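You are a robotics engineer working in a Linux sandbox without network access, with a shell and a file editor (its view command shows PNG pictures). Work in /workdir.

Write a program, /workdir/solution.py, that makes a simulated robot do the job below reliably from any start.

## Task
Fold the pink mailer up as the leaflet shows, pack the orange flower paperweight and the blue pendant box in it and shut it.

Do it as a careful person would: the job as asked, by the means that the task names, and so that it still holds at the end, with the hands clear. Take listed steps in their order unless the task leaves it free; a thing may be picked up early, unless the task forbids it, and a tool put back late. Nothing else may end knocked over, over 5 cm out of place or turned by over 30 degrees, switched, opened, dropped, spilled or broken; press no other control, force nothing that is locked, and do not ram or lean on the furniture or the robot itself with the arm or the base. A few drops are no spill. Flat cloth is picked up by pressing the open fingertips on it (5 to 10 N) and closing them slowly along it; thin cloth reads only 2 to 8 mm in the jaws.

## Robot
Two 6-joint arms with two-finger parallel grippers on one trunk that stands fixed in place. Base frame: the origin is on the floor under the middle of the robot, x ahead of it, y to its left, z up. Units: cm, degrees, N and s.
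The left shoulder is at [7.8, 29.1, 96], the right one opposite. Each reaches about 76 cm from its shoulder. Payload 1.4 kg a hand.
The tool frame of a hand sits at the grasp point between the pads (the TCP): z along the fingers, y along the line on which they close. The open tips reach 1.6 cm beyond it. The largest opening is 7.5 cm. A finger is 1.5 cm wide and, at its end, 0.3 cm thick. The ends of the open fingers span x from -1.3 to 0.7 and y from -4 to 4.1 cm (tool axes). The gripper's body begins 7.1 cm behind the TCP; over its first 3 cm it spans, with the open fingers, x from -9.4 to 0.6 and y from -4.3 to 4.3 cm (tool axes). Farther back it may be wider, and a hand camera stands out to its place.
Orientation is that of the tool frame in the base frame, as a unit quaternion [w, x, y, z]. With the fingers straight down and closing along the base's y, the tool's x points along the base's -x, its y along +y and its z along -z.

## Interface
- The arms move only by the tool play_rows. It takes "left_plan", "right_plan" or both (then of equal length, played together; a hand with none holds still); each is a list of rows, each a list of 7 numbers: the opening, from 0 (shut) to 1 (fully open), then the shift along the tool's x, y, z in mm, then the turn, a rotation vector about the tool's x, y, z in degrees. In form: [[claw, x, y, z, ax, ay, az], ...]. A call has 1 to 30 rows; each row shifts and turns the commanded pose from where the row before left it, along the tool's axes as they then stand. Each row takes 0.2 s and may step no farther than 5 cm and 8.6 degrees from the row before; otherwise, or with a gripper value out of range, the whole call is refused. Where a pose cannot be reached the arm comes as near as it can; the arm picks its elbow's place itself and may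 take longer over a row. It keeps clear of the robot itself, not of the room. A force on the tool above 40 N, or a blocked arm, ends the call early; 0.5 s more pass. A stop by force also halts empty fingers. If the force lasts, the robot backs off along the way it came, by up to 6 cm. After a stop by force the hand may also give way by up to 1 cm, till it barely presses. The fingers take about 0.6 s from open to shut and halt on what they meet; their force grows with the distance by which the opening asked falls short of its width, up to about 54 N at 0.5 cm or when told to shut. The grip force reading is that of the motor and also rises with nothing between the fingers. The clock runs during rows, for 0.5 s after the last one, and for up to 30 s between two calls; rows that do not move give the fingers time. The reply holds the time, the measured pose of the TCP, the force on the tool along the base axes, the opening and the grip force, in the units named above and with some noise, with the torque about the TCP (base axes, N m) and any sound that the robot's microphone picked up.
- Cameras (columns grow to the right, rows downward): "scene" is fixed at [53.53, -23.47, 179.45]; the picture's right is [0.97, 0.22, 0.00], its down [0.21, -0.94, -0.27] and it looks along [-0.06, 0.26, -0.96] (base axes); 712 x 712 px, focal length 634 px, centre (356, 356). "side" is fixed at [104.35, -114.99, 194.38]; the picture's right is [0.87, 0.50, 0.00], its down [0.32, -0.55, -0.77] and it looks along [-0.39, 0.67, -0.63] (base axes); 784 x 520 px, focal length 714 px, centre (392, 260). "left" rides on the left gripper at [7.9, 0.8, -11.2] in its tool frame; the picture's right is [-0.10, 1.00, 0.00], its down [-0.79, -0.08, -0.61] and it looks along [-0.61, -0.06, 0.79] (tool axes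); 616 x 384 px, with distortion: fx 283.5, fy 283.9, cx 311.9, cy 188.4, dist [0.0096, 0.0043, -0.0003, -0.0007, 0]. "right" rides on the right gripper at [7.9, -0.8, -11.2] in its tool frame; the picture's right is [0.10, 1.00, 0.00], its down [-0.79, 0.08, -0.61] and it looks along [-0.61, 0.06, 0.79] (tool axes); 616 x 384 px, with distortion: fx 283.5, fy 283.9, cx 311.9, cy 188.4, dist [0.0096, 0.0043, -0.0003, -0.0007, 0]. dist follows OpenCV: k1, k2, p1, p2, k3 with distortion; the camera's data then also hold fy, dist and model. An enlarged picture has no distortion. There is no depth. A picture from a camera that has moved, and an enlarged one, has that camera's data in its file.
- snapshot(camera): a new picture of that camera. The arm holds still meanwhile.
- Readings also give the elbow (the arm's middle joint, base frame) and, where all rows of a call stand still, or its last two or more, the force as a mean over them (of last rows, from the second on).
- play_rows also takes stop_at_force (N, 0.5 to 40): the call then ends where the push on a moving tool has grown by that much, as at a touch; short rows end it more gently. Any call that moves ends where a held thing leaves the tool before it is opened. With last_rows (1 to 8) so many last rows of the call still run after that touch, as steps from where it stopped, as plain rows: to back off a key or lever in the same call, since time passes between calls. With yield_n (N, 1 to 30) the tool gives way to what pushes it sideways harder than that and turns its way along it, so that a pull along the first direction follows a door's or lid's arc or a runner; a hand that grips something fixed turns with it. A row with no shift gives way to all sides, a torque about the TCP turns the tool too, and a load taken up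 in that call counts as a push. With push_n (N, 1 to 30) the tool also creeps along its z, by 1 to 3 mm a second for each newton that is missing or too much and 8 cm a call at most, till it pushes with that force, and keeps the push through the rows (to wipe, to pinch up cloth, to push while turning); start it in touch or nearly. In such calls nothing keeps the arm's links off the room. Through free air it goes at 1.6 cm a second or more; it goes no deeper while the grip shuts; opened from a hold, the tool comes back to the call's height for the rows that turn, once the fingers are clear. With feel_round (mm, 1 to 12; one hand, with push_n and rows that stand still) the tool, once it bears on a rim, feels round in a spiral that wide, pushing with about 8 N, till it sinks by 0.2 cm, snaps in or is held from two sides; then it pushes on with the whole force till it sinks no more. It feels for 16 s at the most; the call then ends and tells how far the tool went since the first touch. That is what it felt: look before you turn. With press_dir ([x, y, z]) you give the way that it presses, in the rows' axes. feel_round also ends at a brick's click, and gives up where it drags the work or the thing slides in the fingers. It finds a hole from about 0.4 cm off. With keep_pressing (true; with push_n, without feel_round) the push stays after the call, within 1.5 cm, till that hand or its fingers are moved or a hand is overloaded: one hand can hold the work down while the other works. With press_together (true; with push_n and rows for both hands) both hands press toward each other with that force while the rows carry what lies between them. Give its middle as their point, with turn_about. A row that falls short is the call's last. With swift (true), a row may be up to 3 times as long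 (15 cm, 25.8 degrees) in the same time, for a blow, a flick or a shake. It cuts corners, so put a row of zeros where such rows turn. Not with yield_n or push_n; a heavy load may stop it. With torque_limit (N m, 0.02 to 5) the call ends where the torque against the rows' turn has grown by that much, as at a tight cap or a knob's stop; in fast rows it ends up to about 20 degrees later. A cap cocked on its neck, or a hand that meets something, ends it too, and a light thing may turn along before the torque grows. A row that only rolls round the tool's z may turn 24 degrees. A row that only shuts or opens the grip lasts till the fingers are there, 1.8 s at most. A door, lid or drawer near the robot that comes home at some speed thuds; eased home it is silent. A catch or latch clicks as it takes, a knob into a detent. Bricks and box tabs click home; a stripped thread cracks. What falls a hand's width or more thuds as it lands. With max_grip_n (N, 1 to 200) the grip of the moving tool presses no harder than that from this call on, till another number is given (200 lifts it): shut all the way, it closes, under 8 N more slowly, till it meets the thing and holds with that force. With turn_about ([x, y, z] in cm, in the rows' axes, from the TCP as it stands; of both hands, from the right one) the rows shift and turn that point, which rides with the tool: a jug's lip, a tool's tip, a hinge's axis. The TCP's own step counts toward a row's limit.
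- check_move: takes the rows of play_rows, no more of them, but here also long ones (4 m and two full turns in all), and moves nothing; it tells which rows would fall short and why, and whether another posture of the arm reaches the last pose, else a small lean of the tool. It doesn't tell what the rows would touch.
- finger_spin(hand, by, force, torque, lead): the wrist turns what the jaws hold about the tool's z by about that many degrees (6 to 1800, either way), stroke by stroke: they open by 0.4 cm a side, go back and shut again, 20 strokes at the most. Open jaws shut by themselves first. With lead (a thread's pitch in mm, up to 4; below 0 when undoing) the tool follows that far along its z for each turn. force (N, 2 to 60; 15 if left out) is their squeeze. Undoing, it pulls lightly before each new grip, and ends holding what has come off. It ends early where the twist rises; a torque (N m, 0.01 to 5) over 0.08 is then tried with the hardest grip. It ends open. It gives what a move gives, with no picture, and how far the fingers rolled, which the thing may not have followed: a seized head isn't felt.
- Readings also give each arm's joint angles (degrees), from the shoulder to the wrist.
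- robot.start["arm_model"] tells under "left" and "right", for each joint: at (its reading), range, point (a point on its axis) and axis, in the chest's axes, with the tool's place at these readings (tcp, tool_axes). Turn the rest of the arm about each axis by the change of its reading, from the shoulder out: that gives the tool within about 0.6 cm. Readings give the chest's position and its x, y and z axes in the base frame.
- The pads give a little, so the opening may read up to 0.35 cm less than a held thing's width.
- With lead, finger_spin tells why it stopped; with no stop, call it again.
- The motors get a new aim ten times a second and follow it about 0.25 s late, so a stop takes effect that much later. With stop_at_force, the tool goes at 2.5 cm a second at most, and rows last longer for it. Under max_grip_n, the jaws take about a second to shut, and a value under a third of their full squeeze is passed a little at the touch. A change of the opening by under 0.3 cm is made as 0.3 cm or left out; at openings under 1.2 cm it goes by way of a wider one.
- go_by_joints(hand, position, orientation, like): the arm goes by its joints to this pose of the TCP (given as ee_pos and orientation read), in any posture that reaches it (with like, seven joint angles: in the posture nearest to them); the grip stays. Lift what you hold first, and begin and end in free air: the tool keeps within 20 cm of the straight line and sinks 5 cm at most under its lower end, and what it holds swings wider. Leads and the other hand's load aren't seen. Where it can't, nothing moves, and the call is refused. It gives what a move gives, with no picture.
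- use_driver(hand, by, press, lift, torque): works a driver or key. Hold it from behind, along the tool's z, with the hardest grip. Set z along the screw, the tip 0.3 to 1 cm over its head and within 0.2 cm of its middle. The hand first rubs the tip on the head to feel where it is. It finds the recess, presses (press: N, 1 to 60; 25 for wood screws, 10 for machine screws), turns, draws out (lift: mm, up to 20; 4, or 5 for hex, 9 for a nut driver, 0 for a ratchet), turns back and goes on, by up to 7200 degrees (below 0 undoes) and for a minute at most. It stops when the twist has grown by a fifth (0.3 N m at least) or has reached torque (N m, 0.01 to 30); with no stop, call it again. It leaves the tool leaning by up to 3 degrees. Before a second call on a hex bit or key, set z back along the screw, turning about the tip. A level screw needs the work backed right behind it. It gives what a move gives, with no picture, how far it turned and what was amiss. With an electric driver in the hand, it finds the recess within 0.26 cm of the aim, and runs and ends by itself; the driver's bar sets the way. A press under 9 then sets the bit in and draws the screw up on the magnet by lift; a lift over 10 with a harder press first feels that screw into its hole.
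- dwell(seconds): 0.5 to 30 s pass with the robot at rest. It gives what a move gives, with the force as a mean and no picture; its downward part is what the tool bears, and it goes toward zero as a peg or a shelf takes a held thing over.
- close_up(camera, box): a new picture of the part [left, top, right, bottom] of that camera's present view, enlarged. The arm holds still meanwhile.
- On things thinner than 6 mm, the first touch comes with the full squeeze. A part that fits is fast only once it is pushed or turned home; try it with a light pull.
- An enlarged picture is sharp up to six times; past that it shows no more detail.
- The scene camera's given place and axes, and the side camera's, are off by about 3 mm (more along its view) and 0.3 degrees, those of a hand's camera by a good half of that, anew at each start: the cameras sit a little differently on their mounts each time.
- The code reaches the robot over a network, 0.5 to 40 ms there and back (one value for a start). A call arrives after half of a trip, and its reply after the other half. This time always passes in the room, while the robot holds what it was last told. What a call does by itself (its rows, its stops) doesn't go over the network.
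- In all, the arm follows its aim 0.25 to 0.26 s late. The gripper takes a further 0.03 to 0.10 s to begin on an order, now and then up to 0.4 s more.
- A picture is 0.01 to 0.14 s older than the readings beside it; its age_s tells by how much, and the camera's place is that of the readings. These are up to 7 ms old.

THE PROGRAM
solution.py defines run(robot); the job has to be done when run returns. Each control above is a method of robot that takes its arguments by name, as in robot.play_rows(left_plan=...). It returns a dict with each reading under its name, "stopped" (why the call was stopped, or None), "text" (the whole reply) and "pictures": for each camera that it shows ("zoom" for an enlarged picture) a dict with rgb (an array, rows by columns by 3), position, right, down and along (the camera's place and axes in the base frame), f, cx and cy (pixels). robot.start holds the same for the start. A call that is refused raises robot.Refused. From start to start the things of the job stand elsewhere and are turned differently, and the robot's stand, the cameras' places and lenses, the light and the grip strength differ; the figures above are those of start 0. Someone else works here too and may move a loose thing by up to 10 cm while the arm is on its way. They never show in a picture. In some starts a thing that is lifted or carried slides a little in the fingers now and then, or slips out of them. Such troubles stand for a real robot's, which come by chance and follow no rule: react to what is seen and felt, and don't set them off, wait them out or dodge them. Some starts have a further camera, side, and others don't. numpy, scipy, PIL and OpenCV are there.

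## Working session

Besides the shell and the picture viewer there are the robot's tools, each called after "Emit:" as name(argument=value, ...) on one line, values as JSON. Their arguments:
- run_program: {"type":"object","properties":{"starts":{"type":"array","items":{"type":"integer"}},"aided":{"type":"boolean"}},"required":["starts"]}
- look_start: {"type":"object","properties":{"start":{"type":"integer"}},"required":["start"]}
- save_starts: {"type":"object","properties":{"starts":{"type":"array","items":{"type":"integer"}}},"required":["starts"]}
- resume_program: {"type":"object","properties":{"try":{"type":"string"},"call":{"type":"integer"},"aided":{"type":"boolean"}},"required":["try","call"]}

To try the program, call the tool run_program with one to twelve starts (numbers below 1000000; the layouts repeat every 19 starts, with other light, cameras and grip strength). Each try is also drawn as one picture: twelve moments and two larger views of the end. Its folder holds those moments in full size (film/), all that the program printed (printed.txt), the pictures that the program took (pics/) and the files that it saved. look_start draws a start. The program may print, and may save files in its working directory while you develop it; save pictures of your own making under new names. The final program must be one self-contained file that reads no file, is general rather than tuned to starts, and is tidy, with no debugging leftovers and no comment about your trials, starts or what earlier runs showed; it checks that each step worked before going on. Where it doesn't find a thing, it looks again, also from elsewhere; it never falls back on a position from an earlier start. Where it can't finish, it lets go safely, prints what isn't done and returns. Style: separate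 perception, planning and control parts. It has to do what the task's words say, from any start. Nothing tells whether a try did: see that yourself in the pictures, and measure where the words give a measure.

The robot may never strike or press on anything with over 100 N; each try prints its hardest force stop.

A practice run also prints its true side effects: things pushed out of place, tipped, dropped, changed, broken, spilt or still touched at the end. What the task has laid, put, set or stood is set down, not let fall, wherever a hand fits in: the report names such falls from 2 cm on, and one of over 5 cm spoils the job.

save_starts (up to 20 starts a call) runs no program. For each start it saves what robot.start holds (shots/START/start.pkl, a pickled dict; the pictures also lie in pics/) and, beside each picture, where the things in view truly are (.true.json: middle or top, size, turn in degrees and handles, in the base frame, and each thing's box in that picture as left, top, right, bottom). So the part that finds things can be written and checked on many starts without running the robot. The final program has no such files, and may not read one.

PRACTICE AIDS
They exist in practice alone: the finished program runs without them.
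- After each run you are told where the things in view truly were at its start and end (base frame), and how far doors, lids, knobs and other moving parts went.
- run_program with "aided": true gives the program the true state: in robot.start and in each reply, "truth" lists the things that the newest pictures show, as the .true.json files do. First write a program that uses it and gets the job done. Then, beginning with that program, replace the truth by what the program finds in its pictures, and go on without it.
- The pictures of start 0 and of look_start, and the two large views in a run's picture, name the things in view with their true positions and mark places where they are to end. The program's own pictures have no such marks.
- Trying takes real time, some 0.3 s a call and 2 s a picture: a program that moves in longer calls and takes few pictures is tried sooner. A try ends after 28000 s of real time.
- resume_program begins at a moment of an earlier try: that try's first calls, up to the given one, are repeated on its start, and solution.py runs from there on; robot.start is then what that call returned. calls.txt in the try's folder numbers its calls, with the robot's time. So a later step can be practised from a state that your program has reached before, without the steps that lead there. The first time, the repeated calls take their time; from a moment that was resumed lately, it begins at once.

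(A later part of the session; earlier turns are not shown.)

Emit:
resume_program(try="077_start9", call=492, aided=true)

```text
start 9: the program ran to its end; ended at 1025 s after 42 calls; force stops 0; side effects: none; picture: runs/079_start9/film.png
truly, at the start (base frame, cm): pink mailer middle [41.8, 21.4, 74.1], turned -86.0 degrees; orange flower paperweight middle [52.8, -17.4, 76.2], turned -56.0 degrees; pink mailer inside top [42.2, 21.4, 74.3], turned -86.0 degrees; blue pendant box middle [61.5, -11.5, 76.1], turned -51.0 degrees; pink mailer front wall middle [34.1, 20.8, 74.1], turned to 0.0 degrees (shut 90.0, open 0.0); pink mailer left front ear middle [33.4, 31.5, 74.1], turned to -0.0 degrees (shut 90.0, open 0.0); pink mailer right front ear middle [35.0, 10.1, 74.1], turned to -0.0 degrees (shut 90.0, open 0.0); pink mailer left outer wall middle [41.0, 32.8, 74.1], turned to -0.0 degrees (shut 90.0, open 0.0); pink mailer right outer wall middle [42.7, 9.9, 74.1], turned to -0.0 degrees (shut 90.0, open 0.0); pink mailer left wall top middle [40.8, 35.8, 74.1], turned to -0.0 degrees (shut 90.0, open 0.0); pink mailer back wall middle [49.6, 21.9, 74.1], turned to -0.0 degrees (shut 90.0, open 0.0); pink mailer left inner wall middle [40.6, 38.7, 74.1], turned to -0.0 degrees (shut 90.0, open 0.0); pink mailer right wall top middle [42.9, 6.9, 74.1], turned to -0.0 degrees (shut 90.0, open 0.0); pink mailer left back ear middle [48.7, 32.6, 74.1], turned to 0.0 degrees (shut 90.0, open 0.0); pink mailer right back ear middle [50.3, 11.2, 74.1], turned to 0.0 degrees (shut 90.0, open 0.0); pink mailer right inner wall middle [43.1, 4.0, 74.1], turned to -0.0 degrees (shut 90.0, open 0.0)
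truly, at the end (base frame, cm): pink mailer middle [43.2, 12.4, 74.1], turned -79.0 degrees; orange flower paperweight middle [52.8, -17.4, 76.2], turned -56.0 degrees; blue pendant box middle [61.5, -11.5, 76.1], turned -51.0 degrees; pink mailer tuck flap middle [39.4, 11.7, 84.7], turned to 85.0 degrees (shut 90.0, open 0.0); pink mailer left lid wing middle [41.9, 20.0, 81.5], turned to 89.4 degrees (shut 90.0, open 0.0); pink mailer left wall top middle [41.6, 20.8, 79.5], turned to 81.9 degrees (shut 90.0, open 0.0); pink mailer lid middle [44.7, 12.7, 82.9], turned to 47.6 degrees (shut 90.0, open 0.0); pink mailer left outer wall middle [41.5, 21.1, 76.8], turned to 89.5 degrees (shut 90.0, open 0.0); pink mailer left inner wall middle [41.7, 20.4, 77.0], turned to 97.2 degrees (shut 90.0, open 0.0); pink mailer left back ear middle [44.5, 21.3, 76.7], turned to 89.4 degrees (shut 90.0, open 0.0); pink mailer front wall middle [38.1, 11.4, 76.8], turned to 89.7 degrees (shut 90.0, open 0.0); pink mailer right lid wing middle [44.8, 4.8, 81.5], turned to 89.8 degrees (shut 90.0, open 0.0); pink mailer back wall middle [48.3, 13.3, 76.8], turned to 89.5 degrees (shut 90.0, open 0.0); pink mailer right wall top middle [44.8, 4.0, 79.5], turned to 84.7 degrees (shut 90.0, open 0.0)
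truly, parts that move: pink mailer front wall turns from 90 (shut) to 0 (open) degrees: 0 at the start, 0 to 90 on the way, 89.7 at the end; pink mailer left front ear turns from 90 (shut) to 0 (open) degrees: -0 at the start, -0 to 89.4 on the way, 89.4 at the end; pink mailer right front ear turns from 90 (shut) to 0 (open) degrees: -0 at the start, -0 to -0 on the way, -0 at the end; pink mailer left outer wall turns from 90 (shut) to 0 (open) degrees: -0 at the start, -0 to 89.5 on the way, 89.5 at the end; pink mailer right outer wall turns from 90 (shut) to 0 (open) degrees: -0 at the start, -0 to 89.5 on the way, 89.5 at the end; pink mailer left wall top turns from 90 (shut) to 0 (open) degrees: -0 at the start, -0 to 81.9 on the way, 81.9 at the end; pink mailer back wall turns from 90 (shut) to 0 (open) degrees: -0 at the start, -0 to 91.5 on the way, 89.5 at the end; pink mailer left inner wall turns from 90 (shut) to 0 (open) degrees: -0 at the start, -0 to 97.3 on the way, 97.2 at the end
plan_squeeze_tuck_flap () left 4.7 25@-177/x179 25@-177/x179 25@-177/x179 52@-123/x161 44@-128/x164 | 
  494 l [1.5, 49.6, 89.5, 89.9] L [-0.12  4.78 20.17] R [ 38.87 -19.35  37.88] moved [0. 0.] 0 gaps 5.47 3.51
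  496 l [1.5, 49.6, 89.5, 89.9] L [ 0.21  5.35 20.38] R [ 38.87 -19.35  37.89] moved [0. 0.] 0 gaps 5.47 3.51
  498 l [1.5, 49.6, 89.5, 89.9] L [ 0.26  5.32 20.46] R [ 38.88 -19.35  37.89] moved [0. 0.] 0 gaps 5.47 3.51
  500 l [6.7, 136.0, 89.5, 89.9] L [ 0.08  2.57 12.16] R [ 38.98 -19.48  37.93] moved [-0.08  0.12] 0 gaps 3.5 3.51
  502 l [60.6, 139.6, 89.5, 89.9] L [ 0.32 -1.53  6.83] R [ 39.15 -18.7   37.98] moved [-0.23 -0.67] 0 gaps 3.28 3.51
  505 l [34.0, 83.5, 89.5, 89.8] L [-0.25 -4.41 13.78] R [ 38.64 -19.92  38.08] moved [0.31 0.55] 0 gaps 6.47 3.51
SQ | moved [0.31 0.55] 0.0 tilt 0 FW=90 BW=91 L=34 TF=84 RFE=89 RBE=89 ROW=90 RWT=85 RIW=94 RLW=90 LFE=89 LBE=89 LOW=90 LWT=82 LIW=97 LLW=90
MARK SQ call 507 t 0
plan_shut () left 0.6 6@-180/x180 12@-121/x179 7@154/x-180 | 
  509 l [34.0, 83.5] L [ 0.19 -2.4  15.81] R [ 38.64 -19.93  38.14] moved [0. 0.] 0 gaps 6.97 3.51
  511 l [34.0, 83.5] L [ 0.49 -1.71 15.76] R [ 38.64 -19.93  38.14] moved [0. 0.] 0 gaps 6.97 3.51
  513 l [34.0, 83.5] L [ 0.1  -1.94 15.61] R [ 38.65 -19.93  38.15] moved [0. 0.] 0 gaps 6.97 3.51
  515 l [34.0, 83.5] L [ 0.18 -1.86 10.85] R [ 38.65 -19.94  38.16] moved [0. 0.] 0 gaps 6.97 3.51
  517 l [33.4, 89.9] L [ 0.52 -1.82 10.66] R [ 38.65 -19.94  38.17] moved [0. 0.] 0 gaps 6.06 3.51
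  519 l [45.2, 143.8] L [ 0.24 -0.15  8.75] R [ 38.08 -18.73  38.18] moved [ 0.25 -1.88] 1 gaps 3.35 3.51
  521 l [58.3, 143.7] L [ 0.34 -0.72  7.51] R [ 38.09 -18.73  38.18] moved [ 0.25 -1.88] 1 gaps 3.35 3.51
  523 l [57.0, 130.8] L [ 0.3  -0.99  7.52] R [ 38.14 -19.46  38.19] moved [ 0.18 -1.16] 1 gaps 4.51 3.51
  525 l [57.9, 130.1] L [ 0.2  -0.86  7.64] R [ 38.12 -19.54  38.19] moved [ 0.2  -1.06] 1 gaps 4.72 3.51
  527 l [58.7, 129.9] L [ 0.21 -0.83  7.52] R [ 38.12 -19.54  38.19] moved [ 0.2  -1.06] 1 gaps 4.72 3.51
  529 l [89.1, 129.6] L [0.28 0.59 6.34] R [ 38.11 -20.06  38.2 ] moved [ 0.2  -0.55] 1 gaps 4.75 3.51
  532 l [49.2, 121.2] L [ 0.31 -0.97  9.13] R [ 39.1  -18.31  38.24] moved [-0.42 -1.65] 0 gaps 4.58 3.51

SH | moved [-0.8  -1.48] 0.0 tilt 0 FW=90 BW=90 L=48 TF=85 RFE=89 RBE=89 ROW=90 RWT=85 RIW=94 RLW=90 LFE=89 LBE=89 LOW=90 LWT=82 LIW=97 LLW=89
MARK SH call 534 t 0
```

```bash
cd /workdir && ls -la . src tools && wc -l src/*.py
```

```text
.:
total 128
drwxr-xr-x  8 agent agent  4096 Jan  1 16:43 .
drwxr-xr-x 22 root  root   4096 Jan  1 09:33 ..
-rwxr-xr-x  1 agent agent   276 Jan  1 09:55 b1.sh
-rwxr-xr-x  1 agent agent   348 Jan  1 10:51 b2.sh
-rwxr-xr-x  1 agent agent   378 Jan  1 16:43 b3.sh
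drwxr-xr-x  2 agent agent  4096 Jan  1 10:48 pics
drwxr-xr-x 81 agent agent  4096 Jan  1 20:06 runs
drwxr-xr-x 21 agent agent  4096 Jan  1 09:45 shots
-rw-r--r--  1 agent agent 71606 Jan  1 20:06 solution.py
drwxr-xr-x  2 agent agent  4096 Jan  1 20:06 src
drwxr-xr-x  3 agent agent  4096 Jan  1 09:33 start0
drwxr-xr-x  2 agent agent  4096 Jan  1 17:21 tools

src:
total 344
drwxr-xr-x 2 agent agent  4096 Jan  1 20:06 .
drwxr-xr-x 8 agent agent  4096 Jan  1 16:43 ..
-rw-r--r-- 1 agent agent  6655 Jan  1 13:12 a_geom.py
-rw-r--r-- 1 agent agent  4220 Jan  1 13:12 b_model.py
-rw-r--r-- 1 agent agent  8546 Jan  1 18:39 c_plan.py
-rw-r--r-- 1 agent agent  6572 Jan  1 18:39 d_ctrl.py
-rw-r--r-- 1 agent agent   801 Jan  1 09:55 dev1.py
-rw-r--r-- 1 agent agent  2353 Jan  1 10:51 dev2.py
-rw-r--r-- 1 agent agent  3613 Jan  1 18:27 dev3.py
-rw-r--r-- 1 agent agent  1510 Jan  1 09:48 e1.py
-rw-r--r-- 1 agent agent  2175 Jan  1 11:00 e10.py
-rw-r--r-- 1 agent agent   870 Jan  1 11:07 e11.py
-rw-r--r-- 1 agent agent  2076 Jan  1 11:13 e12.py
-rw-r--r-- 1 agent agent   691 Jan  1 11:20 e13.py
-rw-r--r-- 1 agent agent  2477 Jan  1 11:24 e14.py
-rw-r--r-- 1 agent agent  1921 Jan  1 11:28 e15.py
-rw-r--r-- 1 agent agent   940 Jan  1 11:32 e16.py
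-rw-r--r-- 1 agent agent  1617 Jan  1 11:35 e17.py
-rw-r--r-- 1 agent agent   953 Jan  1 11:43 e18.py
-rw-r--r-- 1 agent agent   946 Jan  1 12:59 e19.py
-rw-r--r-- 1 agent agent  1360 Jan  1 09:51 e2.py
-rw-r--r-- 1 agent agent   903 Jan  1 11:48 e20.py
-rw-r--r-- 1 agent agent  1150 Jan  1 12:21 e21.py
-rw-r--r-- 1 agent agent   435 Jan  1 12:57 e22.py
-rw-r--r-- 1 agent agent   805 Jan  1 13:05 e23.py
-rw-r--r-- 1 agent agent   542 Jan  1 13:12 e24.py
-rw-r--r-- 1 agent agent   328 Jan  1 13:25 e25.py
-rw-r--r-- 1 agent agent   400 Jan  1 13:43 e26.py
-rw-r--r-- 1 agent agent   260 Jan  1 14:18 e27.py
-rw-r--r-- 1 agent agent   602 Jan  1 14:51 e28.py
-rw-r--r-- 1 agent agent   253 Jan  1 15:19 e29.py
-rw-r--r-- 1 agent agent  1104 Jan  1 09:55 e3.py
-rw-r--r-- 1 agent agent  2058 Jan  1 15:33 e30.py
-rw-r--r-- 1 agent agent   816 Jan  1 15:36 e31.py
-rw-r--r-- 1 agent agent  2603 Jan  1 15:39 e32.py
-rw-r--r-- 1 agent agent  2997 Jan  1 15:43 e33.py
-rw-r--r-- 1 agent agent  3434 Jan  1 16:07 e34.py
-rw-r--r-- 1 agent agent  3840 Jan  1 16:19 e35.py
-rw-r--r-- 1 agent agent  3826 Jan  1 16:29 e36.py
-rw-r--r-- 1 agent agent  1665 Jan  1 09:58 e4.py
-rw-r--r-- 1 agent agent   449 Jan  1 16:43 e40.py
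-rw-r--r-- 1 agent agent   523 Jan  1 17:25 e41.py
-rw-r--r-- 1 agent agent   995 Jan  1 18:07 e42.py
-rw-r--r-- 1 agent agent   369 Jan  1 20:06 e43.py
-rw-r--r-- 1 agent agent  1513 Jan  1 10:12 e5.py
-rw-r--r-- 1 agent agent   942 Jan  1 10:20 e6.py
-rw-r--r-- 1 agent agent   432 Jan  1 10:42 e7.py
-rw-r--r-- 1 agent agent  1599 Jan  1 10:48 e8.py
-rw-r--r-- 1 agent agent   395 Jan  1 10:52 e9.py
-rw-r--r-- 1 agent agent 23775 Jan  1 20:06 e_steps.py
-rw-r--r-- 1 agent agent  7457 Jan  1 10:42 extra1.py
-rw-r--r-- 1 agent agent 10706 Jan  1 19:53 f_skills.py
-rw-r--r-- 1 agent agent  1323 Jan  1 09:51 kin0.py
-rw-r--r-- 1 agent agent  2533 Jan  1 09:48 lib0.py
-rw-r--r-- 1 agent agent  7034 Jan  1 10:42 lib1.py
-rw-r--r-- 1 agent agent 20706 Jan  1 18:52 old_e_steps_paddle.txt
-rw-r--r-- 1 agent agent 43440 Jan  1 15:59 x_lab.py

tools:
total 52
drwxr-xr-x 2 agent agent 4096 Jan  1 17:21 .
drwxr-xr-x 8 agent agent 4096 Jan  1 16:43 ..
-rw-r--r-- 1 agent agent 1663 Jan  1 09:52 a1.py
-rw-r--r-- 1 agent agent  729 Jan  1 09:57 a2.py
-rw-r--r-- 1 agent agent  564 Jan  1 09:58 a3.py
-rw-r--r-- 1 agent agent  662 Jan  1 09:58 a4.py
-rw-r--r-- 1 agent agent 1193 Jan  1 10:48 b1.py
-rw-r--r-- 1 agent agent  801 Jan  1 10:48 b2.py
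-rw-r--r-- 1 agent agent  838 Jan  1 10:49 b3.py
-rw-r--r-- 1 agent agent  619 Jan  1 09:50 mont.py
-rw-r--r-- 1 agent agent 1184 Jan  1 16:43 off.py
-rw-r--r-- 1 agent agent  818 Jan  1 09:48 topdown.py
-rw-r--r-- 1 agent agent 2425 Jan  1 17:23 why.py
   161 src/a_geom.py
    89 src/b_model.py
   185 src/c_plan.py
   154 src/d_ctrl.py
    15 src/dev1.py
    44 src/dev2.py
    55 src/dev3.py
    30 src/e1.py
    23 src/e10.py
     9 src/e11.py
    20 src/e12.py
     9 src/e13.py
    27 src/e14.py
    20 src/e15.py
    10 src/e16.py
    14 src/e17.py
    10 src/e18.py
     8 src/e19.py
    25 src/e2.py
    11 src/e20.py
    11 src/e21.py
     7 src/e22.py
     9 src/e23.py
     7 src/e24.py
     5 src/e25.py
     6 src/e26.py
     4 src/e27.py
     9 src/e28.py
     4 src/e29.py
    18 src/e3.py
    22 src/e30.py
    10 src/e31.py
    28 src/e32.py
    32 src/e33.py
    39 src/e34.py
    46 src/e35.py
    44 src/e36.py
    25 src/e4.py
     7 src/e40.py
     6 src/e41.py
    10 src/e42.py
     4 src/e43.py
    24 src/e5.py
    16 src/e6.py
     8 src/e7.py
    26 src/e8.py
     6 src/e9.py
   439 src/e_steps.py
   108 src/extra1.py
   217 src/f_skills.py
    26 src/kin0.py
    46 src/lib0.py
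   117 src/lib1.py
   505 src/x_lab.py
  2810 total
```

```bash
cd /workdir && cat src/a_geom.py src/b_model.py
```

```text
import time

import cv2
import numpy as np
from scipy.spatial import ConvexHull
from scipy.spatial.transform import Rotation

# ============================================================================ geometry

X, Y, Z = np.eye(3)


def unit(v):
    v = np.asarray(v, float)
    return v / np.maximum(np.linalg.norm(v, axis=-1, keepdims=True), 1e-9)


def sin(deg):
    return np.sin(np.radians(deg))


def cos(deg):
    return np.cos(np.radians(deg))


def wrap(deg, period=360):
    return (deg + period / 2) % period - period / 2


def turn(axis, deg):
    """Rotation matrices about a unit axis; the angle may be an array."""
    k = np.cross(np.eye(3), axis)
    deg = np.asarray(deg, float)[..., None, None]
    return np.eye(3) + sin(deg) * k + (1 - cos(deg)) * (k @ k)


def rot_exp(vec):
    return Rotation.from_rotvec(np.radians(vec)).as_matrix()


def rot_log(R):
    return np.degrees(Rotation.from_matrix(R).as_rotvec())


def apply(R, v):
    return (R @ np.asarray(v, float)[..., None])[..., 0]


def transpose(R):
    return np.swapaxes(R, -1, -2)


# ============================================================================ the arms

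SIDE = {"left": 1, "right": -1}
OTHER = {"left": "right", "right": "left"}
JOINT_RANGE = np.array([[-148, 173], [-88, 118], [2, 175], [-88, 88], [2, 178], [-118, 118.0]])
JOINT_FRICTION = np.array([0.3, 1.05, 0.9, 0.7, 0.65, 0.6])  # dead band, degrees
JOINT_STIFFNESS = np.array([80, 80, 80, 10, 10, 10.0])  # N m per radian
UPPER_ARM, FOREARM, WRIST = np.array([0, 0, 26.4]), np.array([-6, 0, 24.5]), 7.4
TIP = np.array([-0.1, 0, 1.6])  # the middle between the fingertips, from the TCP
HAND = np.array([4.4, 0, 16.63]) + TIP  # the same point, from the wrist
FULL_GAP = 7.5
FINGERS_DOWN = np.diag([-1.0, 1, -1])


def link_frames(hand, q):
    """(origin, axes) of the upper arm, the forearm, the wrist link and the fingertips."""
    side = SIDE[hand]
    q = np.moveaxis(np.asarray(q, float), -1, 0)
    swing = turn(Z, -side * q[0])
    upper, fore, wrist = (swing @ turn(Y, a) for a in np.cumsum(q[1:4], axis=0))
    tool = wrist @ turn(X, -side * (q[4] - 90)) @ turn(Z, -side * q[5])
    shoulder = np.array([6, 30 * side, 96]) + 2 * swing[..., 0]
    elbow = shoulder + upper @ UPPER_ARM
    knuckle = elbow + fore @ FOREARM
    centre = knuckle + WRIST * wrist[..., 2]
    return (shoulder, upper), (elbow, fore), (centre, wrist), (centre + tool @ HAND, tool)


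def forward(hand, q):
    return link_frames(hand, q)[3]


def inverse(hand, tip, R):
    """Joint angles for a pose of the fingertips, and the degrees left to the nearest limit."""
    side = SIDE[hand]
    w = np.moveaxis(tip - R @ HAND - [6, 30 * side, 96], -1, 0)
    azimuth = np.degrees(np.arctan2(w[1], w[0]))
    M = turn(Z, -azimuth) @ R
    pitch = np.degrees(np.arctan2(M[..., 0, 2], M[..., 2, 2])) % 360
    yaw = np.degrees(np.arcsin(np.clip(-M[..., 1, 2], -1, 1)))
    M = turn(X, -yaw) @ turn(Y, -pitch) @ M
    roll = np.degrees(np.arctan2(M[..., 1, 0], M[..., 0, 0]))
    out, up = np.hypot(w[0], w[1]) - 2 - WRIST * sin(pitch), w[2] - WRIST * cos(pitch)
    a, b = np.linalg.norm(UPPER_ARM), np.linalg.norm(FOREARM)
    stretch = (out**2 + up**2 - a * a - b * b) / (2 * a * b)
    bend = np.degrees(np.arccos(np.clip(stretch, -1, 1)))
    lift = np.degrees(np.arctan2(out, up) - np.arctan2(b * sin(bend), a + b * cos(bend)))
    elbow = bend + np.degrees(np.arctan2(-FOREARM[0], FOREARM[2]))
    q = np.stack([-side * azimuth, lift, elbow, pitch - lift - elbow, 90 - side * yaw, -side * roll], -1)
    spare = np.minimum(q - JOINT_RANGE[:, 0], JOINT_RANGE[:, 1] - q).min(-1)
    return q, np.minimum(spare, np.where(stretch < 1, 0.4 * bend - 4, 100 * (1 - stretch) - 4))


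def jacobian(hand, q):
    """Shift (cm) and turn (degrees) of the fingertips for a degree of each joint."""
    side = SIDE[hand]
    (shoulder, upper), (elbow, fore), (centre, wrist), (tip, tool) = link_frames(hand, q)
    points = [shoulder - 2 * np.cross(upper[:, 1], Z), shoulder, elbow, elbow + fore @ FOREARM, centre, centre]
    axes = np.array([-side * Z, upper[:, 1], upper[:, 1], upper[:, 1], -side * wrist[:, 0], -side * tool[:, 2]])
    return np.r_[np.radians(np.cross(axes, tip - np.array(points))).T, axes.T]


def beads(a, b, n):
    return np.linspace(np.array(a, float), np.array(b, float), n)


# Spheres (x, y, z, radius) that fill each link, in its frame.
UPPER_BALLS = beads((0, 0, 8, 4), (0, 0, 26.4, 4.2), 4)
FORE_BALLS = np.r_[beads((-5.5, 0, 3, 3.8), (-6, 0, 20, 3.4), 5), [(-6, -1.2, 24.5, 3.6), (-6, 1.2, 24.5, 3.6)]]
WRIST_BALLS = np.array([(-4, 0, -4.5, 3.3), (-4.5, 0, 0, 3.6), (-7.3, 0, 0, 3.6), (0, 0, 0, 3.5)])
PALM_BALLS = np.array(
    [(-4.3, 0, -12.5, 3.2), (-4.3, 0, -15.5, 3.2)]
    + [(x, y, -9.4, 1.6) for x in (-8, -4.3, -0.5) for y in (-3.5, 0, 3.5)]
    + [(1, 0, -13.7, 1), (3.4, 0, -13.7, 1), (5.8, 0, -13.7, 1), (8.8, 0, -13.7, 2.4)]
)
FINGER_BALLS = np.array(
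    [(0, 0.2, -0.4, 0.35), (0.3, 0.25, -1.3, 0.35), (-0.7, 0.25, -1.3, 0.35), (0.2, 0.35, -2.5, 0.45),
     (-1.6, 0.35, -2.5, 0.45), (0.1, 0.55, -4, 0.6), (-1.3, 0.55, -4, 0.6), (-2.6, 0.5, -4, 0.55),
     (-0.2, 0.9, -5.7, 0.9), (-2.2, 0.9, -5.7, 0.9), (-4.2, 0.7, -5.9, 0.8), (-0.5, 1.2, -7.5, 1.2),
     (-3.2, 1.2, -7.5, 1.2), (-5.8, 0.9, -7.6, 0.9), (-8.4, 0.8, -8.2, 0.9)]
)
RADII = np.concatenate([b[:, 3] for b in (UPPER_BALLS, FORE_BALLS, WRIST_BALLS, PALM_BALLS, FINGER_BALLS, FINGER_BALLS)])
FROM_TIP = np.r_[np.full(len(RADII) - 2 * len(FINGER_BALLS), 12.0), -FINGER_BALLS[:, 2], -FINGER_BALLS[:, 2]]


def arm_balls(hand, q, gap):
    """Centres of the spheres that fill an arm, for any number of postures."""
    upper, fore, wrist, tool = link_frames(hand, q)
    finger = FINGER_BALLS[:, :3] + np.asarray(gap, float)[..., None, None] / 2 * Y
    parts = ((upper, UPPER_BALLS), (fore, FORE_BALLS), (wrist, WRIST_BALLS), (tool, PALM_BALLS),
             (tool, finger), (tool, finger * [1, -1, 1]))
    return np.concatenate([p[..., None, :] + balls[..., :3] @ transpose(R) for (p, R), balls in parts], -2)


class Block:
    """A box-shaped obstacle, given by its corners in a frame."""

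    def __init__(self, low, high, origin=(0, 0, 0), axes=np.eye(3)):
        low, high = np.array(low, float), np.array(high, float)
        self.axes, self.half = axes, (high - low) / 2
        self.centre = origin + axes @ (low + high) / 2

    def distance(self, points):
        d = np.abs((points - self.centre) @ self.axes) - self.half
        return np.linalg.norm(np.maximum(d, 0), axis=-1) + np.minimum(d.max(-1), 0)


BEAM = Block((-7.5, -43, 79.8), (16.4, 43, 85.8))
MAST = Block((-7, -5, 85), (3, 5, 160))


# ============================================================================ the mailer

TABLE = 74.0
CARD = 0.3  # thickness
HALF_DEPTH, EAR_U, WALL_U, TOP_U, INNER_U, WING_U = 5.15, 8.49, 8.83, 14.12, 14.81, 7.7
LID_V, TUCK_V = 10.46, 20.42


def blank_panels():
    """name: (parent, point on the crease, way out from it, outline); u to the right, v to the lid."""

    def both(half):
        return half + [(-u, v) for u, v in half[::-1]]

    ear = [(8.5, 5.5), (12.83, 5.5), (13.22, 5.92), (13.22, 8.67), (10.8, 10.07), (8.5, 10.25)]
    front = both([(0.3, -9.35), (0.78, -9.64), (1.07, -10.37), (8.5, -10.37), (8.5, -5.15)])
    tuck = both([(7.24, 20.42), (7.24, 22.86), (7.07, 23.7), (6.6, 24.42), (5.88, 24.89), (5.04, 25.06)])
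    panels = {
        "base": (None, (0, 0), (0, 0), both([(8.83, -5.15), (8.83, 5.15)])),
        "front wall": ("base", (0, -HALF_DEPTH), (0, -1), front),
        "back wall": ("base", (0, HALF_DEPTH), (0, 1), both([(8.5, 5.15), (8.5, 10.46)])),
        "lid": ("back wall", (0, LID_V), (0, 1), both([(7.74, 10.46), (7.74, 20.42)])),
        "tuck flap": ("lid", (0, TUCK_V), (0, 1), tuck),
    }
    for side, s in (("right", 1), ("left", -1)):
        for name, parent, crease, outline in (
            ("front ear", "front wall", EAR_U, [(u, -v) for u, v in ear[::-1]]),
            ("back ear", "back wall", EAR_U, ear),
            ("outer wall", "base", WALL_U, [(8.83, -5.15), (9.4, -5.28), (14.12, -5.28), (14.12, 5.28), (9.4, 5.28), (8.83, 5.15)]),
            ("wall top", side + " outer wall", TOP_U, [(14.12, -4.9), (14.81, -4.87), (14.81, 4.87), (14.12, 4.9)]),
            ("inner wall", side + " wall top", INNER_U, [(14.81, -4.87), (19.88, -4.56), (19.88, 4.56), (14.81, 4.87)]),
            ("lid wing", "lid", WING_U, [(7.74, 10.7), (8.5, 10.85), (9.15, 11.2), (9.85, 11.8), (10.6, 12.6), (12.08, 14.96), (12.08, 18.2), (7.74, 19.75)]),
        ):
            panels[f"{side} {name}"] = (parent, (s * crease, 0), (s, 0), [(s * u, v) for u, v in outline[::s]])
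    flat = lambda points: np.pad(np.array(points, float), [(0, 0)] * (np.ndim(points) - 1) + [(0, 1)])
    return {name: (parent, flat(at), flat(way), flat(outline)) for name, (parent, at, way, outline) in panels.items()}


PANELS = blank_panels()
PANEL_SIDES = {name: ConvexHull(panel[3][:, :2]).equations for name, panel in PANELS.items()}


class Mailer:
    """Where the mailer lies and how far each crease is folded."""

    def __init__(self, xy, yaw, folds=()):
        self.origin, self.yaw = np.array([xy[0], xy[1], TABLE]), yaw
        self.axes = turn(Z, yaw)
        self.folds = {name: 0.0 for name in PANELS}
        self.folds.update(folds)

    def folded(self, changes):
        return Mailer(self.origin, self.yaw, {**self.folds, **changes})

    def at(self, u, v, height=0.0):
        return self.origin + self.axes @ [u, v, height]

    def way(self, u, v, up=0.0):
        return self.axes @ [u, v, up]

    def frames(self):
        """For each panel the (origin, axes) that take a point of the flat blank to its place."""
        frames = {"base": (self.origin + CARD / 2 * Z, self.axes)}
        for name, (parent, crease, way, _) in PANELS.items():
            if parent:
                origin, axes = frames[parent]
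                fold = turn(np.cross(way, Z), self.folds[name])
                frames[name] = (origin + axes @ (crease - fold @ crease), axes @ fold)
        return frames

    def on(self, panel, u, v, inward=0.0):
        """The place of a panel's point, which is given as on the flat blank."""
        origin, axes = self.frames()[panel]
        return origin + axes @ [u, v, inward]

    def facing(self, panel):
        """The way that a panel's inner face looks."""
        return self.frames()[panel][1][:, 2]

    def distances(self, points):
        """For each panel, how far points are from it."""
        distances = {}
        for name, (origin, axes) in self.frames().items():
            local = (points - origin) @ axes
            beside = (local[..., :2] @ PANEL_SIDES[name][:, :2].T + PANEL_SIDES[name][:, 2]).max(-1)
            distances[name] = np.hypot(np.maximum(beside, 0), local[..., 2]) - CARD / 2
        return distances
```

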